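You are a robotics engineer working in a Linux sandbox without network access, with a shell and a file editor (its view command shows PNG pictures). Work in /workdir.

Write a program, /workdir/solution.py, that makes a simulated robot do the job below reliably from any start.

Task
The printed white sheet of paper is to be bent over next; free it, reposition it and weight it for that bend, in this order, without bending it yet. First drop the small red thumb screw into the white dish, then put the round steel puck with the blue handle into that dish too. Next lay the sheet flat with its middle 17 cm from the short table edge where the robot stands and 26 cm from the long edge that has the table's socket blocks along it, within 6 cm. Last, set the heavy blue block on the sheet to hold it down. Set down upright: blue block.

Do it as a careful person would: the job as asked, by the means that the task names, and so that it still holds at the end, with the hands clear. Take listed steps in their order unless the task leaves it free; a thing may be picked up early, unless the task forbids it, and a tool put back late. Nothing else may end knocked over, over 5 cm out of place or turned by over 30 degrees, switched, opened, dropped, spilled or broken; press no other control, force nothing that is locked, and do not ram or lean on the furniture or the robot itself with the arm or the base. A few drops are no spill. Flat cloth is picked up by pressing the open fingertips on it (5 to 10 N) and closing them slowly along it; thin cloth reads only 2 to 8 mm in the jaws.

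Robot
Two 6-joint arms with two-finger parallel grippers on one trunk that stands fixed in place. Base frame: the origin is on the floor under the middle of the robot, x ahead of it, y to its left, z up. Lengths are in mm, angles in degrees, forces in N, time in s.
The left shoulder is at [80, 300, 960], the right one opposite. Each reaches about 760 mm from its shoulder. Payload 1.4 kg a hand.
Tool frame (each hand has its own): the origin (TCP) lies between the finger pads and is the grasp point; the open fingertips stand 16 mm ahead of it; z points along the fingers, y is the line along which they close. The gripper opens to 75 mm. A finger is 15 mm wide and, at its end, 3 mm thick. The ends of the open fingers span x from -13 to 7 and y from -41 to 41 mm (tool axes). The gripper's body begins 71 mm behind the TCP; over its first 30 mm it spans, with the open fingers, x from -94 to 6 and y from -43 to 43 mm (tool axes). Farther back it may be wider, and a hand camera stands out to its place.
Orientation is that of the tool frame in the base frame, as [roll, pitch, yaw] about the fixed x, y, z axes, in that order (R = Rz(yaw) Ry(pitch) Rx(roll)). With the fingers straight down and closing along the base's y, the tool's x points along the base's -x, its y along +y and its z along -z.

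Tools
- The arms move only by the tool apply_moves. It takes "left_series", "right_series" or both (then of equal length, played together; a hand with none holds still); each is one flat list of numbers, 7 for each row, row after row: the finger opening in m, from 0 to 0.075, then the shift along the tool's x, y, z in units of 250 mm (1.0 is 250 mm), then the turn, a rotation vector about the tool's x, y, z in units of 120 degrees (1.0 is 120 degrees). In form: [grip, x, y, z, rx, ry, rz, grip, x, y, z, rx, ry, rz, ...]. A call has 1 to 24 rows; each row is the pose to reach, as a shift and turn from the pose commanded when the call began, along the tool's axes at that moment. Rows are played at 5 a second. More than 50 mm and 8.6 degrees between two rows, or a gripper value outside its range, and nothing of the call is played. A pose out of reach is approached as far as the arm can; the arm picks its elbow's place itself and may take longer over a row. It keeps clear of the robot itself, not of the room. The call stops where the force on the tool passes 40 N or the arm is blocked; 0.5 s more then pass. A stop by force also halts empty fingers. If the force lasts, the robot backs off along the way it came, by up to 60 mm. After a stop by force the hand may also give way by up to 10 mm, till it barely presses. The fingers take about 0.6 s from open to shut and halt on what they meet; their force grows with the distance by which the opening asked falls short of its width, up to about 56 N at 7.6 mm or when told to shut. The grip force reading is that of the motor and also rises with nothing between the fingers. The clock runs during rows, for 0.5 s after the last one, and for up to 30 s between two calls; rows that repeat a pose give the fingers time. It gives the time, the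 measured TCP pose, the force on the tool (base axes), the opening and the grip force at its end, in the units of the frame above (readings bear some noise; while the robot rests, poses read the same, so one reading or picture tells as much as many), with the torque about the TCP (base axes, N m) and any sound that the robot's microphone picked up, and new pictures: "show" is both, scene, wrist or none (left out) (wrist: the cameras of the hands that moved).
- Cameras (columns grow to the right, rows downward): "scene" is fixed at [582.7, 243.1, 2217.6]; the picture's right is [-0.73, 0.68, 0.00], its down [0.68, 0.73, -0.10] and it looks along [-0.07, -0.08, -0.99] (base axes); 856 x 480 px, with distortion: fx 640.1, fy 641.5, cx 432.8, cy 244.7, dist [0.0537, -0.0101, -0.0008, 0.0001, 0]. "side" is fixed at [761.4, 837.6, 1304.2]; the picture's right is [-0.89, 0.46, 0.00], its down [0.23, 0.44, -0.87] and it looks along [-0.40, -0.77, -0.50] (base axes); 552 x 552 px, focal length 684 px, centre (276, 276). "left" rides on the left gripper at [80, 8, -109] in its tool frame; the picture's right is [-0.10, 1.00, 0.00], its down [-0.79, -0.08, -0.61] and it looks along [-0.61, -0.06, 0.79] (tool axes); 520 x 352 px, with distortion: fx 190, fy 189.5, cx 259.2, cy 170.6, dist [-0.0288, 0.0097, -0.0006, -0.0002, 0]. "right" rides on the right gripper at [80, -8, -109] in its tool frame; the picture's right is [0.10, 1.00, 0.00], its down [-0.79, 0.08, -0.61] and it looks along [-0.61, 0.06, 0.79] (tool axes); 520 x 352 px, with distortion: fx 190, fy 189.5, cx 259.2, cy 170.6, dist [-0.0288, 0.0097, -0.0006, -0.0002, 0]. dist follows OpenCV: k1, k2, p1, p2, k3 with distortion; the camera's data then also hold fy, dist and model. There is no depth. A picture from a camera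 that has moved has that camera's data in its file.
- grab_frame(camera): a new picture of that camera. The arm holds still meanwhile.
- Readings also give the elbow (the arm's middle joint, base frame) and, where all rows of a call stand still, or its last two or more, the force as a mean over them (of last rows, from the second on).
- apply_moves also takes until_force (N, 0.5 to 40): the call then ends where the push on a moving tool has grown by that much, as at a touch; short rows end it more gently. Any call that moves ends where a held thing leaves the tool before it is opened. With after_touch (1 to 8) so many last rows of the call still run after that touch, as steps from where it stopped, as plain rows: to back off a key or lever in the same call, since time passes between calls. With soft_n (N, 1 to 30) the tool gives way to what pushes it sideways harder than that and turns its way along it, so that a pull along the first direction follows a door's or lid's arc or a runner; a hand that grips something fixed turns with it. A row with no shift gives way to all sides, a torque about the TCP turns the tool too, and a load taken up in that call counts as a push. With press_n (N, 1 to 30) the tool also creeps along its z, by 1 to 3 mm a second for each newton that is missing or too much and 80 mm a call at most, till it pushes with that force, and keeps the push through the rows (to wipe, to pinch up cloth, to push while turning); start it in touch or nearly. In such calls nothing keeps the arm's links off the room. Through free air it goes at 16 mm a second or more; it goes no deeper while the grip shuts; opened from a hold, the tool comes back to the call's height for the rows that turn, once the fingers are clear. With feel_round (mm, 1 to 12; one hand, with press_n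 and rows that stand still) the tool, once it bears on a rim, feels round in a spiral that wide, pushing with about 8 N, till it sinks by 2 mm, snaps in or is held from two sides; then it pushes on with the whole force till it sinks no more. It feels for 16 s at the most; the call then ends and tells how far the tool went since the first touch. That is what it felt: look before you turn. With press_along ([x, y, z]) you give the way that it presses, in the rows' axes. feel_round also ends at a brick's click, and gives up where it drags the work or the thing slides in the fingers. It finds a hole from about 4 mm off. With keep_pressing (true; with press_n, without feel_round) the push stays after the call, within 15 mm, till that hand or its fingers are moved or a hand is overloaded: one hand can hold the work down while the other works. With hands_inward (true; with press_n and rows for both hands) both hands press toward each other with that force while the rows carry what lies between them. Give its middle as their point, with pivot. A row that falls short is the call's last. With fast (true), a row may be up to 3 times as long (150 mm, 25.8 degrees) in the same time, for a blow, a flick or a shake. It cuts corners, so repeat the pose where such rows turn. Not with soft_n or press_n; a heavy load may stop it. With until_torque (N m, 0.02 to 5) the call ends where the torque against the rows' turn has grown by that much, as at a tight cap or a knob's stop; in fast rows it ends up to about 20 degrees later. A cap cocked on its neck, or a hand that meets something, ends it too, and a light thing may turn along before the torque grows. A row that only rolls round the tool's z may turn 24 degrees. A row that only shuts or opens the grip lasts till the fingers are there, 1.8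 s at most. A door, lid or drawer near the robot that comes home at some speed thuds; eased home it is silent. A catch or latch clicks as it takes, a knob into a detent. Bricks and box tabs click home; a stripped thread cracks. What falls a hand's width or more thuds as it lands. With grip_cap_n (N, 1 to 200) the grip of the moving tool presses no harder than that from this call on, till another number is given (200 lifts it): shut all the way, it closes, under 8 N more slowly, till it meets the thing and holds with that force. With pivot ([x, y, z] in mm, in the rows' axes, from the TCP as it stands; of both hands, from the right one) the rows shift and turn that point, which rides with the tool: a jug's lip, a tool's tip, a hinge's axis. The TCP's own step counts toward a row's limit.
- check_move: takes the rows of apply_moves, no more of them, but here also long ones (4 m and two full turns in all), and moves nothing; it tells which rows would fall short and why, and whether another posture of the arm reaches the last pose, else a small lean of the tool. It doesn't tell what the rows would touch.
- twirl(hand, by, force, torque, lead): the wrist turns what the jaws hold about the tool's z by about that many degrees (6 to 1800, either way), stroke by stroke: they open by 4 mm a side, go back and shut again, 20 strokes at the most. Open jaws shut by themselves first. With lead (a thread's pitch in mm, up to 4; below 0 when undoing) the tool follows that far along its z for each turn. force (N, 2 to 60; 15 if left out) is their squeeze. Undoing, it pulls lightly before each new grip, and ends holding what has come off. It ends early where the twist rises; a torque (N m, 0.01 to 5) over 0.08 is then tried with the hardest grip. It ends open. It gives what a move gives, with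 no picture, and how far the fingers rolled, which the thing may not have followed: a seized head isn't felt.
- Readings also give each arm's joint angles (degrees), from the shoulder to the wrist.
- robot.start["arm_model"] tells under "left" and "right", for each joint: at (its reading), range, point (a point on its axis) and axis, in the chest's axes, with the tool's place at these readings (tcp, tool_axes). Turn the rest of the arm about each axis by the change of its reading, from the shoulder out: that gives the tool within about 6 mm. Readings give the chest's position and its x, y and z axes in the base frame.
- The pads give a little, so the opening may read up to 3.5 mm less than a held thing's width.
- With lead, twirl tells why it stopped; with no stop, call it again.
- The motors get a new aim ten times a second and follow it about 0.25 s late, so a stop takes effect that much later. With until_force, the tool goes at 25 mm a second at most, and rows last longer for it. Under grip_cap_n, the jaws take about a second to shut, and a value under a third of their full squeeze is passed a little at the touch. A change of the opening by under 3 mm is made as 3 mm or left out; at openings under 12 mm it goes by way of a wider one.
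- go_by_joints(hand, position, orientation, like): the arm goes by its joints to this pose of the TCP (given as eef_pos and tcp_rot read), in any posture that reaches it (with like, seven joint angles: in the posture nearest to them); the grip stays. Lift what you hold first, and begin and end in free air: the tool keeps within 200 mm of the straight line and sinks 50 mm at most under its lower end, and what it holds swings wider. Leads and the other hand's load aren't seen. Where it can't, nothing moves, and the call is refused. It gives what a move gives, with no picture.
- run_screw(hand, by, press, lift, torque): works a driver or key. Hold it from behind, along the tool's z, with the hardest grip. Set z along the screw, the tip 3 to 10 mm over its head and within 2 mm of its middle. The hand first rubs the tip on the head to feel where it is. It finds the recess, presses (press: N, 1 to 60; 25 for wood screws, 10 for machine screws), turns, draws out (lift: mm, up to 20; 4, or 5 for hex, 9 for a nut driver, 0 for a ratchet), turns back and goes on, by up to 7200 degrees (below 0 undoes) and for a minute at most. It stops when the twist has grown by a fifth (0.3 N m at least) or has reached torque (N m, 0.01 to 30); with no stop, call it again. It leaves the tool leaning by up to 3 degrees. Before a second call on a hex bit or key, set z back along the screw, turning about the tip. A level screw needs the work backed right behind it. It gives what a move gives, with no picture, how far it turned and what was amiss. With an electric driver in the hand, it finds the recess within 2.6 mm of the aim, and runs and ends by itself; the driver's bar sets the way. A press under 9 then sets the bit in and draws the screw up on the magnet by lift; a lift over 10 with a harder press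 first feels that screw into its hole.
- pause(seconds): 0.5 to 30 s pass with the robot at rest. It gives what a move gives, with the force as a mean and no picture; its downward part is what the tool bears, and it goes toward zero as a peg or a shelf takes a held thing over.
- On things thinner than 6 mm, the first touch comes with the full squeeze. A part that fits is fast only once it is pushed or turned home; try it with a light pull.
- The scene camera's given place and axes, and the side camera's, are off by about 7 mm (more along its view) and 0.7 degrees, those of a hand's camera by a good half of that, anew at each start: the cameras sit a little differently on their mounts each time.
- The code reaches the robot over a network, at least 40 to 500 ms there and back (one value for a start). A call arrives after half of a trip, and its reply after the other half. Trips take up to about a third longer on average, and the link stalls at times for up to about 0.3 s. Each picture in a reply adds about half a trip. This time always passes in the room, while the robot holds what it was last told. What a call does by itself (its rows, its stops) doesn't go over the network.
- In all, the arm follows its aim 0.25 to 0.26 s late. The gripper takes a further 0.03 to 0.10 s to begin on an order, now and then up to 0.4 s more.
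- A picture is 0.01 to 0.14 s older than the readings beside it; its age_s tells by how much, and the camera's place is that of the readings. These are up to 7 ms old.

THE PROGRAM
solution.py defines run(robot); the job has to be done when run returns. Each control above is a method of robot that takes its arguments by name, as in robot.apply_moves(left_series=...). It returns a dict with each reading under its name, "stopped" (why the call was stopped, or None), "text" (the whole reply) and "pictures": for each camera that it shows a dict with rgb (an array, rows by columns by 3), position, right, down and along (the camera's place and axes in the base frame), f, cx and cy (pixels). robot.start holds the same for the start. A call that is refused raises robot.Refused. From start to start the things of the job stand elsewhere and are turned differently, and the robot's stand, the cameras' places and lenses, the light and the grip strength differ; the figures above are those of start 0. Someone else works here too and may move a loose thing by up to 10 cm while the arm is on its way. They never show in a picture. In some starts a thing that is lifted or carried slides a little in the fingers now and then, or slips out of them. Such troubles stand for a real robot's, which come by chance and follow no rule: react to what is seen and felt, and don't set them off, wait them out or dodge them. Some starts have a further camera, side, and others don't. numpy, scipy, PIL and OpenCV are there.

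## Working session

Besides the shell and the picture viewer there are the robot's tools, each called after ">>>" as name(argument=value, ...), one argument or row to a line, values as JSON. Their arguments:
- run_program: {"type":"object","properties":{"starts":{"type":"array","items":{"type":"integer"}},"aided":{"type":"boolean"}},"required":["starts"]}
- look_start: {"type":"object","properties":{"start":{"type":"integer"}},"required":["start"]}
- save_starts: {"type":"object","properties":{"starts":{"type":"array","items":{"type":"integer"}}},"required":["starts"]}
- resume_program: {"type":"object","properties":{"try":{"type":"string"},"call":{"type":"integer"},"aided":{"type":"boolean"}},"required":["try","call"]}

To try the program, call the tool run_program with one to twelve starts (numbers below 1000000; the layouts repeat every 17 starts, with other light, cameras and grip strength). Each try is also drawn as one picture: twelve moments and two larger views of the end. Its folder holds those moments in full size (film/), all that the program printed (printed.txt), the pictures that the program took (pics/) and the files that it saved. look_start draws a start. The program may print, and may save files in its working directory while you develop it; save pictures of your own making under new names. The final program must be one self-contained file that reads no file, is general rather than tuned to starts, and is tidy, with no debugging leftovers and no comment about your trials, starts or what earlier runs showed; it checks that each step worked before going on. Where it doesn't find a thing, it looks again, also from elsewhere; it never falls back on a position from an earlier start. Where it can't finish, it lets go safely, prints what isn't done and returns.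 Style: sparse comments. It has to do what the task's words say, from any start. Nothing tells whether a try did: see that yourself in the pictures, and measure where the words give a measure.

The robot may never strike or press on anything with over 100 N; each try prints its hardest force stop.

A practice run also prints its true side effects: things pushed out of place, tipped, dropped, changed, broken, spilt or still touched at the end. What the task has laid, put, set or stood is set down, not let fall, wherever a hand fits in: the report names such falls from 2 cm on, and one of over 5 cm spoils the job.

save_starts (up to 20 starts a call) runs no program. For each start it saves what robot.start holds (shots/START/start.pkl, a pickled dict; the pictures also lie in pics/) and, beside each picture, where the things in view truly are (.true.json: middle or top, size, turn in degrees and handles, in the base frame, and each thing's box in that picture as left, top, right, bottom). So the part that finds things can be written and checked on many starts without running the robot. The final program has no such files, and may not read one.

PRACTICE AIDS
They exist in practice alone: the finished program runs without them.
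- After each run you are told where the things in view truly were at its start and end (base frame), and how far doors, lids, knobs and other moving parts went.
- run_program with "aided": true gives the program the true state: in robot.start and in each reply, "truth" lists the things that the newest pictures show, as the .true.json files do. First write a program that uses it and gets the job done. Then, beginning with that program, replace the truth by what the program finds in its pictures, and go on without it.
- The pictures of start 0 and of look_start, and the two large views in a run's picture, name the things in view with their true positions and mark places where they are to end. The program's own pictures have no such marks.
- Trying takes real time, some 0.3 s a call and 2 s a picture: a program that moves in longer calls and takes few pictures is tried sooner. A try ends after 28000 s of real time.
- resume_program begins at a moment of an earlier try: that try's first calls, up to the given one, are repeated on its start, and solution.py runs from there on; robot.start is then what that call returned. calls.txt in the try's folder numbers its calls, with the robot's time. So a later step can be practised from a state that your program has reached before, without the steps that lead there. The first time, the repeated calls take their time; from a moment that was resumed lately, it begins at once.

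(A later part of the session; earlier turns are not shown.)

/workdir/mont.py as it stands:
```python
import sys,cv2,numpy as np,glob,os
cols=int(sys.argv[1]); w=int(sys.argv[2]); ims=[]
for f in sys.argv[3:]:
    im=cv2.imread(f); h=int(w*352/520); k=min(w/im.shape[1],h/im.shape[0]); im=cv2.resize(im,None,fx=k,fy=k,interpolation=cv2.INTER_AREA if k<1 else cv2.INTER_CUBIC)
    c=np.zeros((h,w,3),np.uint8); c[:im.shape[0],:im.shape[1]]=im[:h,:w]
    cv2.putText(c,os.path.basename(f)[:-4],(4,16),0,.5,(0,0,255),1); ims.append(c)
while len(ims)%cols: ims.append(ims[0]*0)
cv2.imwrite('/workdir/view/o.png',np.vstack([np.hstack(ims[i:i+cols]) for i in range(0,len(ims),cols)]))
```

```bash
cd /workdir && cat src/c_job.py; cat src/dev.py; cat build.py
```

```text
# ---------------------------------------------------------------- the job

NAMES = ("sheet", "dish", "screw", "puck", "block")
STEPS = ("drop the thumb screw into the dish", "put the puck into the dish",
         "lay the sheet in its place", "set the block upright on the sheet")
GRIP_HEIGHT = {"screw": 29.0, "puck": 35.0, "block": 28.0}
GRIP_WIDTH = {"screw": (1.5, 30), "puck": (14, 46), "block": (44, 62)}
OPENING = {"screw": 46.0, "puck": 50.0, "block": OPEN}
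WEIGHT = {"screw": 0.0, "puck": 0.7, "block": 8.0}
CARRY_HEIGHT = 26.0
NEAR, RIGHT, LEFT = EDGES = (0, -1), (1, -1), (1, 1)   # axis and sign; the sockets run along the right


@dataclass
class Grasp:
    hand: Hand
    heading: float
    tilt: float
    cost: float

    @property
    def slant(self):
        """The way back from the grip point, for each mm of height."""
        return UP - max(0.5, self.tilt / 52) * ahead(self.heading)


def clearance(points, obstacles):
    """Distance from each point to the nearest of the upright cylinders (x, y, radius, top)."""
    beside = norm(points[:, None, :2] - obstacles[:, :2], axis=2) - obstacles[:, 2]
    return np.maximum(beside, points[:, None, 2] - obstacles[:, 3]).min(1, initial=np.inf)


def off_sheet(points, sheet):
    """How far the points lie outside the sheet's outline; negative on it."""
    local = (points - sheet.pos) @ turn(UP * sheet.yaw)
    return (np.abs(local[..., :2]) - SHEET_HALF).max(-1)


def at_height(pos, height):
    return np.r_[pos[:2], TABLE_Z + height]


class Job:
    def __init__(self, robot):
        self.robot = robot
        self.left, self.right = self.hands = Hand(robot, "left"), Hand(robot, "right")
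        self.grid = np.zeros(2)
        self.edges = {}
        self.things = dict.fromkeys(NAMES)
        self.hints = {}
        self.misses = dict.fromkeys(KINDS, 0)
        self.slides = 0
        self.done = 0

    # ------------------------------------------------------------ looking

    def tie_to_grid(self):
        """Find where the holes lie from the hands' first pictures, and return these as views."""
        pictures, phases = self.robot.start["pictures"], np.zeros(2, complex)
        for hand in self.hands:
            error = hand.measure(hand.snap(pictures[hand.side]), np.zeros(2))
            if error is not None:
                phases += np.exp(-2j * np.pi * error[:2] / PITCH) * (4 if hand.mounts else 1)
        self.grid = np.angle(phases) * PITCH / (2 * np.pi)
        dlog('grid', self.grid)  #DEV
        return [hand.look(self.grid, pictures[hand.side]) for hand in self.hands]

    def find_edges(self, views):
        """Look at the table's edges till two views agree on each."""
        for reach, heading in ((400, 15), (400, 5), (340, 10), (340, 22), (430, -5)):
            for hand, own_edge in ((self.right, RIGHT), (self.left, LEFT)):
                if own_edge not in self.edges or NEAR not in self.edges:
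                    hand.hover(hand.base + reach * ahead(heading * own_edge[1]))
                    views.append(hand.look(self.grid))
            for edge in EDGES:
                found = np.array([*filter(None, (find_table_edge(view, *edge) for view in views))])
                dlog('edge', edge, found)  #DEV
                if len(found) and np.sum(np.abs(found - np.median(found)) < 8) > 1:
                    self.edges[edge] = np.median(found)
            if len(self.edges) == len(EDGES):
                return
        raise Trouble("the table's edges were not seen")

    @property
    def corner(self):
        return np.array([self.edges[NEAR], self.edges[RIGHT]])

    @property
    def goal(self):
        return at_height(self.corner + GOAL_FROM_CORNER, 0)

    def find(self, view, name, near=None, within=None):
        inset = {"sheet": 60, "dish": 25}.get(name, -5)
        low, high = self.corner + inset, np.array([self.edges[NEAR] + WORK_DEPTH, self.edges[LEFT]]) - inset
        if within:
            low, high = np.maximum(low, near[:2] - within), np.minimum(high, near[:2] + within)
        if name in KINDS:
            dish = name != "block" and self.things["dish"]
            thing = dish and find_in_dish(view, name, dish) or find_coloured(view, name, low, high, self.things[name])
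            if thing and name == "block":
                thing.tipped = not disc_on_top(view, thing)
        else:
            thing = (find_dish if name == "dish" else find_sheet)(view, low, high)
        dev_thing(name, thing, '' if name in KINDS else np.array(view.dev) * 100)  #DEV
        return thing

    def survey(self):
        """Find all things anew from overhead, with the arms out of the way."""
        for hand in self.hands:
            hand.park()
        reply = self.robot.grab_frame(camera="scene")
        dev_frame(reply)  #DEV
        view = View(reply["pictures"]["scene"])
        fit_to_grid(view, self.grid, 3, 2000)
        for (axis, sign), place in self.edges.items():
            seen = find_table_edge(view, axis, sign)
            if seen and abs(place - seen) < 35:
                view.shift(whole_holes(np.eye(3)[axis] * (place - seen)))
        dev_look(None, view)  #DEV
        screw, self.things = self.things["screw"], dict.fromkeys(NAMES)
        for name in NAMES:
            self.things[name] = self.find(view, name)
        puck = self.things["puck"]
        if screw and screw.in_dish and puck and puck.in_dish:
            self.things["screw"] = self.things["screw"] or screw  # the puck can cover it

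    def need(self, name):
        """The thing as surveyed, or else as the hands' cameras find it."""
        spots = [at_height(self.corner + offset, 0) for offset in product((90, 230), (220, 420, 560, 760))]
        if name in self.hints:
            spots = sorted([self.hints[name], *spots], key=lambda spot: norm(spot - self.hints[name]))
        while not self.things[name]:
            if not spots:
                raise Trouble(f"the {name} was not found")
            spot = spots.pop(0)
            hand = self.engage(self.nearest_hand(spot))
            hand.hover(spot - 50 * ahead(bearing(spot - hand.base)))
            view = hand.look(self.grid)
            for missing in NAMES:
                self.things[missing] = self.things[missing] or self.find(view, missing, spot, 200)
        self.hints[name] = self.things[name].pos
        return self.things[name]

    def visible_share(self, view, name):
        """How much of the thing no other thing hides from this view."""
        if name not in KINDS:
            return 1.0
        thing = self.things[name]
        lines = np.linspace(KINDS[name].points(thing.pos, thing.yaw, thing.upright), view.pos, 40)
        return np.mean(clearance(lines.reshape(-1, 3), self.obstacles(name)).reshape(40, -1).min(0) > 0)

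    def sight(self, hand, name):
        """Measure the thing's place again from above it, unless it is partly hidden."""
        view, known = hand.look(self.grid), self.things[name]
        if self.visible_share(view, name) == 1:
            self.things[name] = self.find(view, name, known.pos, 15) or self.find(view, name, known.pos, 40)
        if not self.things[name]:
            raise Trouble(f"the {name} is no longer where it was")
        return self.things[name]

    def steer(self, hand, name):
        """Check from close by that the thing is still there, and trim the hand by the direction to it."""
        view, thing = hand.follow(), self.things[name]
        dev_look(hand, view)  #DEV
        visible, expected = self.visible_share(view, name), thing.pos - view.pos
        direction = direction_to(view, name, thing, visible)
        error = np.full(3, np.inf) if direction is None else (expected - direction * norm(expected)) * (visible == 1)
        dlog('      p%d steer' % DEV['pics'], *hand.dev, error, 'fill %.2f vis %.2f' % (view.dev if np.isscalar(view.dev) else 0, visible), dev_true(name, thing))  #DEV
        if norm(error) > 11:
            raise Trouble(f"the {name} has moved")
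        hand.trim[:3] += error

    # ------------------------------------------------------------ planning

    def nearest_hand(self, place):
        return min(self.hands, key=lambda hand: norm(place - hand.base))

    def other(self, hand):
        return self.left if hand is self.right else self.right

    def engage(self, hand):
        self.other(hand).park()
        return hand

    def obstacles(self, but=None):
        sizes = {name: (kind.radius, kind.height) for name, kind in KINDS.items()}
        sizes["dish"] = (DISH_RADIUS + 2, DISH_HEIGHT)
        rows = [[*thing.pos[:2], radius, TABLE_Z + height + 15 * thing.in_dish]
                for name, (radius, height) in sizes.items() if name != but and (thing := self.things[name])]
        return np.reshape(rows, (-1, 4))

    def off_sheets_way(self, points):
        sheet = self.things["sheet"]
        return np.min([off_sheet(points - share * (self.goal - sheet.pos), sheet) for share in (0, 0.5, 1)], 0)

    def free_spot(self, name):
        """A clear place on the table that both hands reach."""
        spots = level_grid(self.corner + [90, 200], self.corner + [260, 760], 10).reshape(-1, 3)
        cost = np.max([norm(spots - hand.base, axis=1) for hand in self.hands], 0)
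        for hand, share in product(self.hands, (0, 0.15, 0.3)):
            under_hand = spots + share * (at_height(hand.base, 0) - spots)
            cost += 5 * np.maximum(50 - clearance(under_hand, self.obstacles(name)) + 15 * (share == 0), 0)
        if name == "block":
            cost += 20 * np.maximum(58 - self.off_sheets_way(spots), 0)
        return spots[cost.argmin()]

    def grip_point(self, name, grasp):
        """Where the TCP goes to have the thing amid the pads; after a miss it goes deeper or lower."""
        thing, misses = self.things[name], self.misses[name]
        low = not thing.upright or name == "screw" and misses % 2
        short = (7 if low or name == "screw" else 12 - 0.25 * grasp.tilt) + (0, -6, 4)[misses % 3]
        return at_height(thing.pos - short * ahead(grasp.heading), 21 if low else GRIP_HEIGHT[name])

    def plan_grasp(self, hand, name):
        """The hand's best way to take the thing; its cost is infinite if it is out of reach."""
        thing = self.things[name]
        outward = bearing(thing.pos - hand.base)
        if name == "block":
            choices = [(thing.yaw + 90 * k + swing, 2 * abs(swing) if k % 2 else 6 + 4 * abs(swing))
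                       for k in range(4) for swing in (-14, -7, 0, 7, 14)]
        elif thing.upright:
            choices = [(outward + swing, 0) for swing in range(-50, 51, 10)]
        else:
            choices = [(thing.yaw + swing + flip, abs(swing)) for swing in (-20, -10, 0, 10, 20) for flip in (0, 180)]
        obstacles, grasps = self.obstacles(name), [Grasp(hand, 0, 0, np.inf)]
        arrived = norm(hand.pos - thing.pos) < 180
        for (heading, cost), tilt in product(choices, range(0, 57, 2)):
            grasp = Grasp(hand, outward + wrap(heading - outward, 360), tilt, cost)
            point, axes = self.grip_point(name, grasp), tool_axes(heading, tilt)
            stretch = hand.stretch(point, axes)
            if stretch > ARM_STRETCH:
                continue
            outline = hand_outline(OPENING[name]) @ axes.T + point
            way_in = np.vstack([outline + grasp.slant * rise for rise in (0, 15, 30, 45)])
            grasp.cost += 0.12 * abs(grasp.heading - outward) + 0.3 * abs(tilt - 25) + max(tilt - 42, 0)
            grasp.cost += 0.04 * max(stretch - ARM_STRETCH + 30, 0) ** 2
            grasp.cost += 0.3 * max(20 - clearance(way_in, obstacles).min(), 0) ** 2
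            grasp.cost += 0.15 * abs(wrap(heading - hand.heading, 360)) * arrived
            grasps.append(grasp)
        return min(grasps, key=lambda grasp: grasp.cost)

    def easiest_grasp(self, name):
        return min((self.plan_grasp(hand, name) for hand in self.hands), key=lambda grasp: grasp.cost)

    # ------------------------------------------------------------ handling

    def approach(self, name, grasp):
        """Come down on the thing at a slant, stage by stage, looking at each stage."""
        hand = self.engage(grasp.hand)
        stages = [(92, (35, 35, 35)), (50, (12, 7, 12)), (22, (8, 4, 8)), (7, (6, 4, 6)), (0, (4, 3, 4))]
        for _ in range(14):
            if grasp.cost == np.inf:
                raise Trouble(f"the {name} is out of the {hand.side} hand's reach")
            rise, tolerance = stages[0]
            pose = self.grip_point(name, grasp) + grasp.slant * rise, tool_axes(grasp.heading, grasp.tilt)
            if rise > 60:
                hand.move(pose, grip=OPEN, pace=40)
                self.sight(hand, name)
                grasp = self.plan_grasp(hand, name)
            else:
                hand.move(pose, grip=OPENING[name], pace=14)
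                if rise:
                    self.steer(hand, name)
            miss = hand.axes.T @ (self.grip_point(name, grasp) + grasp.slant * rise - hand.pos)
            dlog('      rise %.0f' % rise, 'miss', miss, 'plan %.0f %.0f %.0f' % (grasp.heading, grasp.tilt, grasp.cost))  #DEV
            if np.all(np.abs(miss) < tolerance) and abs(wrap(grasp.heading - hand.heading, 360)) < 15:
                stages.pop(0)
                if not stages:
                    return
        raise Trouble(f"the hand did not settle at the {name}")

    def pick(self, name, grasp):
        dlog('PICK', name, grasp.hand.side, grasp.heading, grasp.tilt, grasp.cost)  #DEV
        hand = grasp.hand
        self.approach(name, grasp)
        hand.mark_slack()
        hand.set_grip(0, grip_cap_n=200 if name == "block" else 30)
        foot = at_height(self.things[name].pos, 0)
        place = hand.axes.T @ (foot - hand.pos) * [1, 0, 1]
        hand.load = Load(name, place, np.degrees(np.arccos(-hand.axes[2, 2])), foot)
        self.misses[name] += not self.holds(hand)
        self.check_hold(hand)
        self.lift(hand)

    def lift(self, hand):
        lifted = hand.pos + CARRY_HEIGHT * UP, hand.axes
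        hand.exert((WEIGHT[hand.load.name] + 2) * UP)
        for _ in range(6):
            hand.move(lifted, pace=10)
            self.check_hold(hand)
            if hand.pos[2] > lifted[0][2] - 8:
                hand.load.aloft = True
                return
        raise Trouble(f"the {hand.load.name} did not come up")

    def holds(self, hand):
        least, most = GRIP_WIDTH[hand.load.name]
        return least < hand.gap < most

    def check_hold(self, hand):
        if not self.holds(hand):
            raise Trouble(f"the {hand.load.name} is not in the fingers")

    def carrying_pose(self, hand, foot):
        """The pose that has the load's foot at the given place, with the hand facing outward."""
        turns = [tool_axes(bearing(foot - hand.base), hand.load.tilt + more) for more in range(0, 25, 2)]
        poses = [(foot - axes @ hand.load.place, axes) for axes in turns]
        return min(poses, key=lambda pose: max(hand.stretch(*pose), ARM_STRETCH + 2))

    def carry(self, hand, foot):
        """Take the load's foot to the given place, no higher than its way demands."""
        load, start, heading = hand.load, hand.foot, hand.heading
        obstacles, kind = self.obstacles(load.name), KINDS[load.name]
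        shares = np.linspace(0, 1, int(norm(foot - start) / 15) + 2)
        feet = start + shares[:, None] * (foot - start)
        feet[1:-1, 2] = TABLE_Z + CARRY_HEIGHT + (0 if self.things["dish"] else DISH_HEIGHT)
        turns = [tool_axes(heading + share * wrap(bearing(foot - hand.base) - heading, 360), load.tilt)
                 for share in shares]
        for place, axes in zip(feet[1:], turns[1:]):
            outline = np.vstack([(hand_outline(hand.gap) - load.place) @ axes.T, cylinder(kind.radius, 0, 20)])
            while clearance(outline + place, obstacles).min() < 20:
                place[2] += 3
        feet[:, 2] = (feet[:, 2] - 1.5 * norm(feet[:, None, :2] - feet[:, :2], axis=2)).max(1)
        hand.move(*[(place - axes @ load.place, axes) for place, axes in zip(feet, turns)], pace=20)
        self.check_hold(hand)

    def bring_down(self, hand, foot, gap=10.0, slant=UP):
        """Lower the load at a slant to `gap` over the place, then straight on till something bears it."""
        for rise in (22, 0):
            if hand.foot[2] > foot[2] + gap + rise + 5:
                hand.move(self.carrying_pose(hand, foot + gap * UP + rise * slant), pace=10)
        self.check_hold(hand)
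        hand.load.aloft = False
        if not hand.lower(hand.foot[2] - foot[2] + 20):
            raise Trouble(f"nothing bears the {hand.load.name}")
        hand.relax()
        if hand.foot[2] > foot[2] + 39:
            self.lift(hand)
            raise Trouble(f"something is in the {hand.load.name}'s way")

    def let_go(self, hand):
        dev_frame(self.robot.grab_frame(camera=hand.side)); dev_thing(hand.load.name, Thing(hand.foot), 'AT RELEASE')  #DEV
        self.hints[hand.load.name] = hand.foot
        hand.set_grip(hand.gap + (25 if hand.load.name == "block" else 16))
        hand.load = None
        hand.shift(UP * 55 - hand.axes[:, 2] * 20, pace=12)

    def set_down(self, hand, foot):
        self.carry(hand, foot + CARRY_HEIGHT * UP)
        self.bring_down(hand, foot)
        self.let_go(hand)

    def take(self, name, hand):
        """Pick the thing up with this hand; False if it first had to be brought nearer."""
        grasp, spot = self.plan_grasp(hand, name), self.free_spot(name)
        easiest = self.easiest_grasp(name)
        if (grasp.tilt > 42 or grasp.cost > easiest.cost + 20) and norm(spot - self.things[name].pos) > 60:
            self.pick(name, easiest)
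            self.set_down(easiest.hand, spot)
            return False
        self.pick(name, grasp)
        return True

    def recover(self):
        """Put back what is still held, open the fingers and withdraw."""
        for hand in self.hands:
            with suppress(Trouble, self.robot.Refused):
                if hand.load and self.holds(hand) and hand.load.aloft:
                    self.set_down(hand, hand.load.origin)
            with suppress(Trouble, self.robot.Refused):
                if hand.load and self.holds(hand):
                    hand.lower(hand.foot[2] - TABLE_Z + 20)
                    hand.relax()
            with suppress(Trouble, self.robot.Refused):
                if hand.load:
                    self.let_go(hand)
                hand.park()

    # ------------------------------------------------------------ the steps

    def put_in_dish(self, name):
        """The screw goes to the far side of the floor, and the puck beside its upright stem."""
        hand = self.nearest_hand(self.things["dish"].pos)
        if not self.take(name, hand):
            return
        dish, screw = self.things["dish"], self.things["screw"]
        outward = ahead(bearing(dish.pos - hand.base))
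        aside = 14 * outward
        if name == "puck":
            away = (dish.pos - screw.pos) * [1, 1, 0] - outward
            aside = 17 * away / norm(away)
        self.carry(hand, dish.pos + 24 * UP - 25 * outward)
        foot = at_height(self.sight(hand, "dish").pos + aside, DISH_FLOOR)
        gap, slant = 18, UP - aside / 60
        hand.move(self.carrying_pose(hand, foot + gap * UP + 42 * slant), pace=12)
        self.bring_down(hand, foot, gap, slant)
        self.let_go(hand)

    def place_sheet(self):
        """Press the fingertips on the sheet ahead of its middle and draw it along, flat."""
        sheet, block = self.things["sheet"], self.need("block")
        if self.off_sheets_way(block.pos) < (42 if self.slides else 20):
            grasp = self.easiest_grasp("block")
            self.pick("block", grasp)
            return self.set_down(grasp.hand, self.free_spot("block"))
        hand, way = self.engage(self.nearest_hand(self.goal)), self.goal - sheet.pos
        line = sheet.pos + np.arange(0, 100, 5)[:, None] * way / norm(way)
        spot = line[off_sheet(line, sheet) < -50][-1]
        spot -= ahead(bearing(spot - hand.base)) * max(norm((spot - hand.base)[:2]) - 600, 0)
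        heading = bearing(spot + way / 2 - hand.base)
        tilt = next((tilt for tilt in range(16, 44, 2)
                     if all(hand.stretch(end + 16 * UP, tool_axes(heading, tilt)) < 480 for end in (spot, spot + way))), 44)
        axes = tool_axes(heading, tilt)
        touch = spot - axes @ [12, 0, 16]
        hand.move((np.r_[(touch - 50 * ahead(heading))[:2], TRAVEL_Z], axes), grip=OPEN, pace=40)
        seen = self.find(hand.look(self.grid), "sheet", sheet.pos, 120)
        if seen and norm(seen.pos - sheet.pos) > 40:
            raise Trouble("the sheet has moved")
        for rise in (40, 10):
            hand.move((touch + rise * UP, axes), grip=36, pace=14)
        hand.mark_slack()
        if not hand.lower(30):
            raise Trouble("the fingertips did not meet the sheet")
        end = hand.pos + way - 10 * ahead(heading), hand.axes  # the tips creep outward as they let go
        hand.exert(-4 * UP)
        self.slides += 1
        self.hints["sheet"] = self.goal
        for _ in range(2):
            if norm(end[0] - hand.pos) > 8:
                hand.move(end, pace=10)
        hand.relax()
        hand.exert(3 * UP)
        hand.shift(40 * UP, pace=12)

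    def weight_sheet(self):
        sheet = self.things["sheet"]
        hand = self.nearest_hand(sheet.pos)
        if self.take("block", hand):
            self.set_down(hand, sheet.pos)

    def advance(self):
        """See how far the job has got; gives the first step that does not hold yet, if any."""
        self.survey()
        self.need("dish")
        for self.done, name in enumerate(("screw", "puck")):
            if not self.need(name).in_dish:
                return partial(self.put_in_dish, name)
        self.done = 2
        sheet, block = self.need("sheet"), self.need("block")
        weighted = off_sheet(block.pos, sheet) < -50
        if norm(sheet.pos - self.goal) > (45 if weighted else 28):
            return self.place_sheet
        self.done = 3
        if not weighted:
            return self.weight_sheet
        if block.tipped:
            raise Trouble("the block is not upright")
        self.done = 4
        return None


def run(robot):
    job = Job(robot)
    views = job.tie_to_grid()
    failures = 0
    for rounds_left in reversed(range(22)):
        try:
            if len(job.edges) < len(EDGES):
                job.find_edges(views)
            step = job.advance()
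            if not step or not rounds_left:
                break
            step()
            failures = 0
        except (Trouble, robot.Refused) as trouble:
            print(f"Trouble: {trouble}")
            dlog('TROUBLE', trouble)  #DEV
            job.recover()
            failures += 1
            if failures == 5:
                break
    job.recover()
    print("Not done: " + "; ".join(STEPS[job.done:]) if STEPS[job.done:] else "The job is done.")
import pickle, copy
np.set_printoptions(precision=1, suppress=True, linewidth=250)
NM = dict(screw='thumb screw', puck='polishing puck', block='riser block', dish='porcelain dish', sheet='data sheet')
DEV = dict(truth={}, n=0, log=open('log.txt', 'w'), views=[], pics=0)
def dlog(*a):
    import re
    s = ' '.join(map(str, a)); lead = len(s) - len(s.lstrip())
    print(' ' * min(lead, 3) + re.sub(r' +', ' ', s.strip()).replace('[ ', '[').replace(' ]', ']'), file=DEV['log'], flush=True)
def dev_frame(r):
    DEV['n'] += 1; DEV['pics'] += 1
    t = r.get('truth') or []
    if isinstance(t, dict): t = t.get('things', [])
    for x in t: DEV['truth'][x['name']] = x
def dev_move(h, dp, r):
    DEV['n'] += 1
    extra = {k: v for k, v in r.items() if not k.startswith(('left', 'right', 'chest', 'text', 'time', 'pictures', 'truth', 'stopped'))}
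    text = [l for l in r['text'].splitlines() if not l.startswith(('left', 'right', 'chest', 'time'))]
    dlog(DEV['n'], h.side[0], 't%.0f' % r['time_s'], 'dp', dp, 'pos', h.pos, 'lag', h.read_pos - h.aim_pos, '%.1f' % norm(turn_vector(h.aim_axes @ h.read_axes.T)), 'tilt %.1f' % np.degrees(np.arccos(-h.axes[2, 2])), 'Fz', r[h.side + '_wrist_force'][2], 'g', h.gap, 'el %.0f' % h.angles[3], r['stopped'] or '', extra or '', text or '')
def dev_view(h, v):
    v.prior = (v.pos.copy(), v.axes.copy()); v.dev = None
def dev_look(h, v, before=None):
    DEV['views'].append(dict(n=DEV['n'], pic=DEV['pics'], side=h.side if h else 'scene', prior=getattr(v, 'prior', None), pos=v.pos.copy(), axes=v.axes.copy(), white=v.white, holes=v.holes, truth=copy.deepcopy(DEV['truth']), tcp=h and (h.pos, h.axes), read=h and (h.read_pos, h.read_axes), load=h and h.load and h.load.name, jac=h and h.jacobian, error=h and h.error, gap=h and h.gap))
    pickle.dump(DEV['views'], open('views.pkl', 'wb'))
    if h and before is None: pass
    elif h: dlog(DEV['n'], 'look p%d' % DEV['pics'], v.dev, 'OK' if len(v.holes) else 'no', 'err', h.error, 'innov', h.error - before, 'm', len(h.mounts))
    else: dlog(DEV['n'], 'SCENE p%d' % DEV['pics'], len(v.holes))
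def dev_thing(name, t, tag=''):
    T = DEV['truth'].get(NM[name])
    if DEV['views']: DEV['views'][-1].setdefault('asked', []).append(name)
    if t is None: return dlog('     ', tag, name, 'NONE', T and T['centre'])
    dlog('     ', tag, name, t.pos, 'yaw %.0f' % t.yaw if name in ('sheet', 'block') or not t.upright else '', 'TIPPED' if t.tipped else 'IN' if t.in_dish else '' if t.upright else 'LYING', 'mis %.1f' % t.misfit if t.misfit else '', *(('err', t.pos[:2] - T['centre'][:2], 'z', np.array(T.get('foot_top_z', 0)), 'tilt', T.get('tilt'), T.get('yaw') if name == 'block' else '') if T else ()))
def dev_true(name, t):
    T = DEV['truth'].get(NM[name])
    return 'MOVED to %s' % T['centre'] if T and norm(t.pos[:2] - T['centre'][:2]) > 12 else ''
import sys
s=''.join(open(f'/workdir/src/{n}.py').read() for n in ('a_vision','b_hand','c_job'))
if 'final' in sys.argv: s=''.join(l for l in s.splitlines(True) if '#DEV' not in l)
else:
    s+='\n\n'+open('/workdir/src/dev.py').read()
    for a in sys.argv[1:]: s+='\n\n'+open(a).read()
open('/workdir/solution.py','w').write(s); compile(s,'solution.py','exec')
```

```bash
cd /workdir && cat lg.sh; ls; ls -d runs/* tries/* 2>/dev/null | tail -15; ./lg.sh 013_start16 | tail -75 | cut -c1-220
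```

```text
sed 's/ \["\(left\|right\) joints allow[^"]*"\]//' /workdir/runs/$1/log.txt
build.py
cache.py
cols.pkl
ed.py
ev.py
exp1.py
fake.py
fits.pkl
lg.sh
mont.py
pics
pm.py
runs
shots
sm.py
solution.py
src
start0
t1.py
t10.py
t11.py
t12.py
t13.py
t14.py
t15.py
t16.py
t2.py
t3.py
t4.py
t5.py
t6.py
t7.py
t8.py
t9.py
util.py
view
vis.py
runs/011_start22
runs/011_start23
runs/012_start16
runs/013_start11
runs/013_start16
runs/013_start24
runs/013_start25
runs/013_start26
runs/013_start27
runs/013_start28
runs/013_start29
runs/013_start30
runs/013_start31
runs/013_start32
runs/013_start33
151 r t247 dp [-17.4 -9.8 2.7] pos [553.7 -286.8 816.2] lag [41. 7.8 22.6] 9.7 tilt 24.3 Fz 8.0 g 36.0 el 82
152 r t249 dp [41.1 7.3 22.6] pos [557.1 -287.2 817.4] lag [3.4 0.2 1.1] 0.9 tilt 25.1 Fz 2.6 g 36.0 el 81
153 r t250 dp [10.2 0.5 12.5] pos [561.5 -287.3 818.4] lag [-2.5 -0.5 -10.4] 0.8 tilt 26.2 Fz 1.4 g 36.0 el 82
154 r t252 dp [0. 0. 40.] pos [559.3 -287.7 847.7] lag [-4.4 -0.9 -21.1] 1.8 tilt 25.2 Fz -2.5 g 36.0 el 78
155 r t256 dp [-280.9 -272.7 92.3] pos [281.2 -560.7 951.8] lag [4.5 0.6 12.8] 0.5 tilt 16.7 Fz -2.6 g 36.0 el 99
156 SCENE p38 438
   89.96789 sheet [553.7 -193.5 800.] yaw 14 err [1.7 0.5] z 0 tilt None
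   [86.2 34.8] dish [573. 307.5 851.] err [0. -0.5] z [800. 852.] tilt 0
   screw [592.8 309.2 809.5] IN err [2.8 1.2] z [804. 832.] tilt 0
   puck [565.2 311.5 834.5] IN err [5.2 4.5] z [811. 862.] tilt 1
   block [671.6 297.7 822.] yaw 90 mis 0.9 err [1.6 0.7] z [800. 855.] tilt 0 91.0
PICK block left -0.492511988277507 36 43.38621839215137
157 l t262 dp [327.6 -257. -26.1] pos [606.9 305.5 926.4] lag [0.2 1.5 12.9] 0.7 tilt 36.6 Fz -1.5 g 74.8 el 70
158 look p39 (77, 156) OK err [-1. 1.4 0.2 0.9 0.4 -0.5] innov [-0.9 1.6 0.5 -0.1 -0.1 0.3] m 8
   rise 92 miss [4.9 -8.7 4.9] plan -0 36 44
159 l t265 dp [28. -9. -48.9] pos [632.1 298.1 878.9] lag [-2.2 1.5 13.4] 0.3 tilt 35.5 Fz 0.3 g 74.8 el 64
   p40 steer (66, 97) [-0.2 0.4 -0.5] [inf inf inf] fill 0.12 vis 0.58
TROUBLE the block has moved
161 l t269 dp [-353.5 262. 61.6] pos [281.1 552.5 933.2] lag [3.3 -4.6 -6.2] 0.3 tilt 14.8 Fz -1.4 g 74.8 el 103
162 SCENE p41 439
   89.986496 sheet [553.7 -193.5 800.] yaw 14 err [1.7 0.5] z 0 tilt None
   [86.2 34.1] dish [573.1 307.5 851.] err [0.1 -0.5] z [800. 852.] tilt 0
   screw [592.8 309.2 809.5] IN err [2.8 1.2] z [804. 832.] tilt 0
   puck [565.5 311.5 834.5] IN err [5.5 4.5] z [811. 862.] tilt 1
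   block [671.9 297.9 822.] yaw 89 mis 1.0 err [1.9 0.9] z [800. 855.] tilt 0 91.0
PICK block left -0.7697332347143243 36 43.185396210011525
163 l t275 dp [327.8 -251.2 -13.2] pos [608.6 307.8 926.8] lag [1.9 0.2 0.3] 0.9 tilt 36.7 Fz -3.8 g 74.8 el 69
164 look p42 (74, 161) OK err [-0.5 1.2 0.3 0.8 0.5 -0.6] innov [-0.2 1.1 0.5 -0.1 -0. 0.2] m 8
   rise 92 miss [6.9 -10.1 4.] plan -1 36 43
165 l t278 dp [25.9 -10.5 -49.4] pos [633.6 298.9 877.8] lag [0.8 0.7 -0.2] 0.5 tilt 35.2 Fz -1.2 g 74.8 el 63
   p43 steer (63, 97) [-0.7 0.2 -0.7] [inf inf inf] fill 0.13 vis 0.62
TROUBLE the block has moved
167 l t282 dp [-354.5 261.3 63.] pos [280.9 552.2 932.7] lag [3.2 -4.8 -6.7] 0.2 tilt 15.2 Fz -2.8 g 74.8 el 103
168 SCENE p44 439
   89.977875 sheet [553.7 -193.5 800.] yaw 14 err [1.7 0.5] z 0 tilt None
   [86.1 35.5] dish [573.1 307.5 851.] err [0.1 -0.5] z [800. 852.] tilt 0
   screw [593.1 309.2 809.5] IN err [3.1 1.2] z [804. 832.] tilt 0
   puck [565.2 311.5 834.5] IN err [5.2 4.5] z [811. 862.] tilt 1
   block [672. 298.1 822.] yaw 91 mis 0.9 err [2. 1.1] z [800. 855.] tilt 0 91.0
PICK block left 0.687134146321839 36 47.13099496219817
169 l t289 dp [328.2 -252.9 -13.] pos [609.9 305.3 927.] lag [2.8 -1. -0.] 0.8 tilt 36.4 Fz -3.1 g 74.8 el 68
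170 look p45 (79, 163) OK err [-0.9 1.4 0. 0.9 0.4 -0.6] innov [-0.5 1.2 0.2 -0. -0.1 0.3] m 8
   rise 92 miss [7.8 -9.1 3.3] plan 1 36 47
171 l t291 dp [25. -8.8 -49.2] pos [632.2 298.4 877.7] lag [0.2 -0.4 -0.6] 0.7 tilt 35.5 Fz -0.9 g 74.8 el 64
   p46 steer (59, 93) [-0.3 0.2 -0.4] [inf inf inf] fill 0.12 vis 0.62
TROUBLE the block has moved
173 l t295 dp [-353.5 261.9 62.7] pos [281. 552.4 933.6] lag [3.4 -4.5 -5.9] 0.3 tilt 14.9 Fz -1.4 g 74.8 el 103
174 SCENE p47 440
   89.98235 sheet [553.7 -193.5 800.] yaw 14 err [1.7 0.5] z 0 tilt None
   [86.2 34.] dish [573.1 307.5 851.] err [0.1 -0.5] z [800. 852.] tilt 0
   screw [592.8 309.2 809.5] IN err [2.8 1.2] z [804. 832.] tilt 0
   puck [564.9 311.5 834.5] IN err [4.9 4.5] z [811. 862.] tilt 1
   block [671.8 298. 822.] yaw 91 mis 0.9 err [1.8 1.] z [800. 855.] tilt 0 91.0
PICK block left 0.5607639318677414 36 47.44779829569799
175 l t302 dp [327.9 -252.8 -13.7] pos [608.8 306.2 926.8] lag [2.2 -0.1 0.7] 0.9 tilt 36.7 Fz -2.5 g 74.8 el 69
176 look p48 (77, 157) OK err [-0.2 1.3 0.1 0.8 0.5 -0.7] innov [0.3 0.9 0.3 -0.1 -0. 0.1] m 8
   rise 92 miss [7.6 -9.7 3.2] plan 1 36 48
177 l t304 dp [25.1 -9.5 -49.1] pos [632.2 296.6 878.4] lag [-0.2 -1.3 0.8] 0.3 tilt 35.3 Fz -0.7 g 74.8 el 64
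   p49 steer (58, 90) [-1.2 0.2 -0.8] [inf inf inf] fill 0.14 vis 0.62
TROUBLE the block has moved
179 l t308 dp [-352.6 263.7 62.4] pos [279.4 553.7 932.9] lag [1.9 -3.1 -6.5] 0.2 tilt 15.0 Fz -1.2 g 74.8 el 103
180 SCENE p50 437
   90.036125 sheet [553.7 -193.5 800.] yaw 14 err [1.7 0.5] z 0 tilt None
   [86.1 35.] dish [573.1 307.5 851.] err [0.1 -0.5] z [800. 852.] tilt 0
   screw [592.8 309.2 809.5] IN err [2.8 1.2] z [804. 832.] tilt 0
   puck [565.5 311.5 834.5] IN err [5.5 4.5] z [811. 862.] tilt 1
   block [671.6 297.7 822.] yaw 90 mis 1.0 err [1.6 0.7] z [800. 855.] tilt 0 91.0
PICK block left -0.40616934746160455 36 42.20578133716252
181 l t314 dp [327.5 -254.1 -13.4] pos [608.1 307.1 926.1] lag [1.6 1.8 -0.7] 0.8 tilt 36.4 Fz -1.7 g 74.8 el 69
182 look p51 (74, 159) OK err [-0.9 1.7 -0.1 0.8 0.5 -0.7] innov [-0.4 1.3 0.1 -0.1 0. 0.1] m 8
   rise 92 miss [6. -10.1 3.3] plan -0 36 42
183 l t317 dp [26.3 -10.3 -48.2] pos [631.7 297.8 878.6] lag [-1.1 1.5 -0.3] 0.4 tilt 35.6 Fz -0.5 g 74.8 el 64
   p52 steer (62, 90) [0.1 0.1 -0.5] [inf inf inf] fill 0.12 vis 0.62
TROUBLE the block has moved
185 l t321 dp [-353.3 262.6 61.9] pos [281.2 552.9 934.5] lag [3.8 -3.9 -5.] 0.3 tilt 15.1 Fz -0.1 g 74.8 el 103
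```

```bash
cd /workdir && python3 pm.py 2 640 013_start16:38,39,40 && cat pm.py t11.py sm.py
```

```text
import sys,glob,os,subprocess
# pm.py cols width run:p1,p2 ...
fs=[]
for a in sys.argv[3:]:
    run,ps=a.split(':'); files=[f for f in sorted(glob.glob(f'/workdir/runs/{run}/pics/*.png')) if not os.path.basename(f).startswith('000')]
    fs+=[files[int(p)-1] for p in ps.split(',')]
subprocess.run(['python3','/workdir/mont.py',*sys.argv[1:3],*fs])
# crops with mask outline (red) and true model (green): t11.py name run:p,p ...
from util import *
import sys; sys.path.insert(0,'src')
from a_vision import *
name=sys.argv[1]; ims=[]
for a in sys.argv[2:]:
    run,ps=a.split(':'); D={d['pic']:d for d in runviews(run)}
    for p in ps.split(','):
        d=D[int(p)]; v=asview(d); T=d['truth'][NM[name]]; k=KINDS[name]
        c=np.r_[T['centre'][:2],800+k.rests[0][1]]; P=v.project(k.body@turn(UP*T['yaw']).T+c)
        m=P.mean(0); h=np.ptp(P,axis=0).max()*0.85+3; z=150/h
        M=np.array([[z,0,150-m[0]*z],[0,z,150-m[1]*z]])
        im=cv2.warpAffine(np.clip(v.rgb[...,::-1]*1.4,0,255).astype(np.uint8),M,(300,300),flags=cv2.INTER_CUBIC)
        for o in coloured_patches(v,name): cv2.polylines(im,[np.int32((o-m)*z+150)],True,(0,0,255),1)
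        cv2.polylines(im,[cv2.convexHull(np.int32((P-m)*z+150))],True,(0,255,0),1)
        cv2.putText(im,run[:3]+run[9:]+':'+p,(3,14),0,.5,(0,255,255)); ims.append(im)
while len(ims)%5: ims.append(ims[0]*0)
cv2.imwrite('view/o.png',np.vstack([np.hstack(ims[i:i+5]) for i in range(0,len(ims),5)]))
# summary of runs: sm.py prefix
import sys,glob,re,numpy as np
for R in sorted(glob.glob(f'/workdir/runs/{sys.argv[1]}*'),key=lambda r:int(r.split('start')[-1])):
    L=open(R+'/log.txt').read()
    vec=lambda s:np.array(s.split(),float)
    picks=' '.join(f'{m[0][0]}{m[1][0].upper()}{m[2]}' for m in re.findall(r'PICK (\w+) (\w+) \S+ (\d+)',L))
    inn=[np.abs(vec(m)[:2]).max() for m in re.findall(r'innov \[(.*?)\]',L)]
    fills=[float(f) for f in re.findall(r'fill (\S+)',L)]
    tr=re.findall(r'steer \((\d+), (\d+)\) \[(.*?)\] \[(.*?)\]',L)
    lost=sum(not vec(t[2]).any() for t in tr)+len(fills)-len(tr)
    rel=' '.join(f'{n[0]}:{np.abs(vec(e)).max():.0f}/{vec(z)[0]-800:.0f}/{t}' for n,e,z,t in re.findall(r'AT RELEASE (\w+) .*err \[(.*?)\] z \[(.*?)\] tilt (\d+)',L))
    dish=[float(x) for x in re.findall(r'\[(\S+) 0\.\] dish',L)]
    m=re.findall(r'look p\d+ .* m (\d+)',L)
    print(R.split('start')[-1],picks,'| inn %.0f'%max(inn),'nofix',L.count(' no err'),'fill %.2f'%min(fills),'lost',lost,'dir %.0f'%max([np.linalg.norm(vec(t[3])) for t in tr] or [0]),'dish',min(dish or [0]),'m0' if '0' in m[-3:] else '','|',rel)
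```

View /workdir/view/o.png

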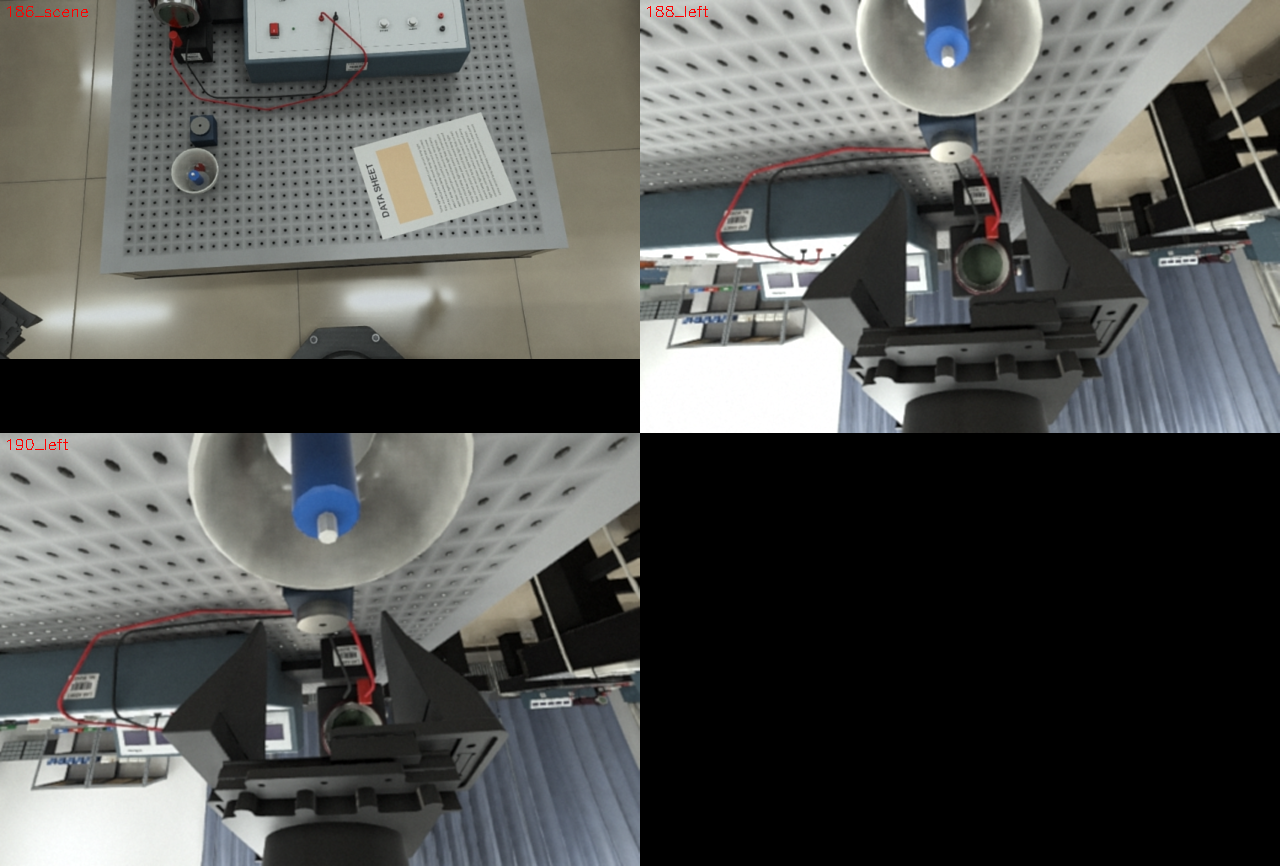

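```bash
cd /workdir && ./lg.sh 013_start11 | grep -n "dish \[\|PICK\|TROUBLE" | cut -c1-200; ./lg.sh 013_start11 | awk '/PICK block/{f=1} f' | head -60 | cut -c1-200
```

```text
22:   [91.5 43.9] dish [567.8 337.5 851.] err [0.8 -0.5] z [800. 852.] tilt 0
26:PICK screw left -34.177508870390284 24 0.3
51:   [72.4 0.] dish [568.8 339.3 851.] err [1.8 1.3] z [800. 852.] tilt 0
69:   [89.2 39.9] dish [571.1 337.9 851.] err [1.1 -1.1] z [800. 852.] tilt 0
73:PICK puck right 18.131551391930113 26 0.3
93:TROUBLE the right arm stopped: stopped in row 10 (right hand): the held thing left the tool; the commanded pose is now the measured one
100:   [88.5 40.4] dish [571. 337.8 851.] err [1. -1.2] z [800. 852.] tilt 0
104:PICK puck left -34.30020772210224 24 0.3
129:TROUBLE the left arm stopped: stopped in row 6 (left hand): the held thing left the tool; the commanded pose is now the measured one
137:   [88.3 42.2] dish [571.1 337.8 851.] err [1.1 -1.2] z [800. 852.] tilt 0
141:PICK puck left -31.27784288129688 24 0.3
164:   [75.6 30.7] dish [579.9 365.7 851.] err [1.9 1.7] z [800. 852.] tilt 0
179:   [79.4 41.1] dish [582. 368.6 851.] err [1. 0.6] z [800. 852.] tilt 0
204:   [80.6 42.2] dish [582. 367.5 851.] err [1. -0.5] z [800. 852.] tilt 0
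208:PICK block left -5.800379659044795 30 3.971415097495032
243:   [80.8 41.7] dish [582. 367.6 851.] err [1. -0.4] z [800. 852.] tilt 0
247:PICK block right 58.78742301866583 34 11.764554160951414
286:   [80.5 43.7] dish [582. 367.5 851.] err [1. -0.5] z [800. 852.] tilt 0
PICK block left -5.800379659044795 30 3.971415097495032
131 l t252 dp [324.3 -247. -36.6] pos [604.8 316. 918.8] lag [0.5 -0.6 18.1] 0.9 tilt 30.4 Fz -2.6 g 74.5 el 70
132 look p36 (103, 210) OK err [-4.2 -1. -18.3 1.3 7.8 1.8] innov [-5.5 4.1 1.5 -0.1 -0. 0.1] m 7
   rise 92 miss [-10.1 -25.7 6.9] plan -6 32 5
133 l t255 dp [35.7 -29.2 -42.3] pos [633.4 292.2 874.] lag [-1.6 -0.6 14.6] 0.4 tilt 31.2 Fz -0.6 g 74.5 el 65
   p37 steer (70, 111) [-4.3 1.4 -1.9] [-0.1 0.2 -0.3] fill 0.84 vis 1.00
   rise 50 miss [-8.6 -2.1 -2.] plan -6 32 5
135 l t257 dp [23.2 -4.6 -21.9] pos [654.4 290. 851.1] lag [0.2 0.3 16.3] 0.4 tilt 32.5 Fz 0.6 g 74.5 el 59
   p38 steer (74, 127) [-3.4 0.9 -1.2] [0. 0.2 -0.] fill 0.83 vis 1.00
   rise 22 miss [-1.3 -1.8 0.6] plan -6 32 5
137 l t260 dp [10.4 -2.9 -14.8] pos [661.8 287.6 836.4] lag [0.7 -0.4 17.8] 0.6 tilt 32.3 Fz -0.7 g 74.5 el 54
   p39 steer (70, 125) [-1.7 0.5 -0.5] [0.1 0.2 0.3] fill 0.84 vis 1.00
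   rise 7 miss [-0.4 0. 1.6] plan -6 32 5
139 l t261 dp [5.4 -0.5 -8.2] pos [665.6 288.1 828.1] lag [0.7 -0.1 17.8] 0.7 tilt 32.2 Fz -0.8 g 74.5 el 52
   rise 0 miss [-0. -0.3 0.1] plan -6 32 5
140 l t263 dp [0. 0. 0.] pos [665.6 287.6 828.2] lag [0. -0.5 0.1] 0.7 tilt 32.2 Fz 0.5 g 49.9 el 52
141 l t266 dp [44.5 -1.7 75.5] pos [679.8 286.3 833.7] lag [-30.7 0.1 -69.] 11.2 tilt 34.1 Fz -7.0 g 49.9 el 47
142 l t268 dp [-14.1 1.3 20.5] pos [668.4 287.2 835.4] lag [-27.3 -0.5 -88.9] 11.7 tilt 31.7 Fz -12.2 g 49.9 el 47
143 l t270 dp [-2.7 0.5 18.8] pos [662.7 287.7 846.6] lag [-29.7 -0.6 -97.1] 13.3 tilt 30.6 Fz -12.7 g 49.9 el 45
144 l t274 dp [-150.5 -280.7 7.6] pos [520.1 36.4 869.2] lag [-27.7 15.2 -81.1] 12.8 tilt 33.1 Fz -8.7 g 49.9 el 82
145 l t276 dp [-4.8 -15.4 -9.] pos [514.2 24.3 870.3] lag [-29.2 17.9 -70.9] 11.9 tilt 33.2 Fz -11.2 g 49.9 el 82
146 l t278 dp [1.5 -2.7 -32.1] pos [518.1 21.3 847.8] lag [-26.9 17.8 -61.3] 10.9 tilt 33.1 Fz -7.7 g 49.9 el 83
147 l t279 dp [0. 0. -5.] pos [518.5 20.8 844.2] lag [-26.5 17.3 -59.8] 10.7 tilt 33.3 Fz -7.4 g 49.9 el 83
148 l t280 dp [-0.2 0.3 -5.] pos [516.9 21.8 838.3] lag [-28. 18. -60.8] 10.8 tilt 33.0 Fz -8.2 g 49.9 el 84
149 l t281 dp [0.6 -0.2 -5.] pos [517.3 21.4 834.8] lag [-28.2 17.9 -59.2] 10.8 tilt 33.1 Fz -7.5 g 49.9 el 85
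150 l t283 dp [0.4 -0. -5.] pos [517.7 21.8 831.1] lag [-28.2 18.3 -57.9] 10.8 tilt 33.1 Fz -7.2 g 49.9 el 85
151 l t284 dp [0.2 -0.2 -5.] pos [519.7 20.4 830.8] lag [-26.6 17.2 -53.] 10.3 tilt 33.6 Fz -6.6 g 49.9 el 85
152 l t285 dp [-0.8 0.5 -5.] pos [520.6 18.9 830.6] lag [-25. 15.4 -48.] 9.4 tilt 34.0 Fz -5.4 g 49.9 el 85
153 l t288 dp [-25. 15.4 -48.] pos [519.6 18.9 827.4] lag [-0.9 -0.2 -3.2] 0.5 tilt 33.7 Fz -0.5 g 49.9 el 85
   AT RELEASE block [523.6 16.2 799.4] yaw 0 err [-12.4 4.2] z [800. 857.] tilt 1 -121.0
155 l t290 dp [0. 0. 0.] pos [519.7 18.9 827.9] lag [-0.8 -0.1 -2.7] 0.6 tilt 33.8 Fz 0.7 g 74.9 el 85
156 l t293 dp [-9.4 5.9 71.6] pos [509.7 25.4 885.6] lag [-0.7 -0.1 -17.2] 1.1 tilt 33.0 Fz -2.1 g 74.9 el 81
157 l t297 dp [-231.2 534.9 54.4] pos [279.4 523. 960.1] lag [3. -2.7 11.2] 0.5 tilt 16.3 Fz -2.7 g 74.9 el 106
158 SCENE p41 293
   77.793 sheet [598.8 -195.2 800.] yaw 4 err [-0.2 -0.2] z 0 tilt None
   [80.8 41.7] dish [582. 367.6 851.] err [1. -0.4] z [800. 852.] tilt 0
   screw [601.5 366.8 809.5] IN err [3.5 -0.2] z [804. 832.] tilt 1
   puck [566.4 367.4 834.5] IN err [-1.6 2.4] z [802. 866.] tilt 19
   block [536.8 12.5 822.] yaw 59 mis 0.6 err [0.8 0.5] z [800. 855.] tilt 0 -121.0
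PICK block right 58.78742301866583 34 11.764554160951414
159 l t302 dp [-14.7 43.8 -22.4] pos [276.7 555.7 940.6] lag [-4.8 -1.3 -0.6] 0.6 tilt 14.0 Fz -1.3 g 74.9 el 103
160 r t307 dp [234.2 522. -26.6] pos [518.8 -32.8 928.2] lag [4.6 -1.9 14.8] 1.0 tilt 32.9 Fz -2.7 g 75.0 el 60
161 look p42 (96, 196) OK err [0.7 4.6 4.9 -0.3 -4.1 1.1] innov [0.4 -1.4 -2. -0.3 -0.2 -0.2] m 5
   block [538. 14. 822.] yaw 59 mis 0.5 err [2. 2.] z [800. 855.] tilt 0 -121.0
   rise 92 miss [14. 8.6 -2.1] plan 59 34 12
162 r t310 dp [0.2 16.9 -48.2] pos [520.7 -17. 882.8] lag [5.6 -2. 19.7] 1.3 tilt 34.2 Fz 3.1 g 75.0 el 64
   p43 steer (62, 76) [0.2 0. -0.1] [-0. 0.5 0.7] fill 0.89 vis 1.00
   rise 50 miss [4. 1. 3.7] plan 59 34 12
164 r t312 dp [8. 15. -33.3] pos [526.2 -2.6 845.6] lag [2.9 -3.4 15.5] 0.6 tilt 33.4 Fz 0.1 g 75.0 el 62
   p44 steer (72, 103) [-0.2 -0.8 -0.8] [0.3 0.3 0.7] fill 0.84 vis 1.00
   rise 22 miss [-4.8 -1.3 -2.2] plan 59 34 12
166 r t315 dp [7.6 10.1 -10.5] pos [535.3 8.9 836.7] lag [4.5 -1.6 17.] 0.6 tilt 34.4 Fz 1.1 g 75.0 el 58
   p45 steer (82, 100) [-0.2 -0.7 -1.] [0.2 0.4 0.9] fill 0.86 vis 1.00
   rise 7 miss [2.6 0.4 0.3] plan 59 34 12
168 r t317 dp [0.9 2.4 -8.7] pos [536.3 10.1 828.4] lag [4.5 -2.5 17.4] 0.8 tilt 34.4 Fz 0.7 g 75.0 el 58
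   rise 0 miss [-0.3 0.5 0.8] plan 59 34 12
169 r t319 dp [0. 0. 0.] pos [536. 10.8 828.7] lag [-0.2 0.7 0.2] 0.8 tilt 34.3 Fz 0.4 g 57.8 el 58
170 r t321 dp [29.5 22.2 55.1] pos [538.5 13.2 831.1] lag [-27.2 -19.1 -52.6] 9.2 tilt 34.8 Fz -6.3 g 57.8 el 57
171 r t323 dp [-2.4 -2.4 23.6] pos [534.6 11. 839.2] lag [-28.6 -18.9 -67.6] 11.0 tilt 32.8 Fz -10.8 g 57.8 el 52
172 r t325 dp [1.5 -0.2 15.5] pos [535.9 11.7 845.3] lag [-28.7 -18. -77.2] 11.9 tilt 33.5 Fz -9.6 g 57.8 el 53
```

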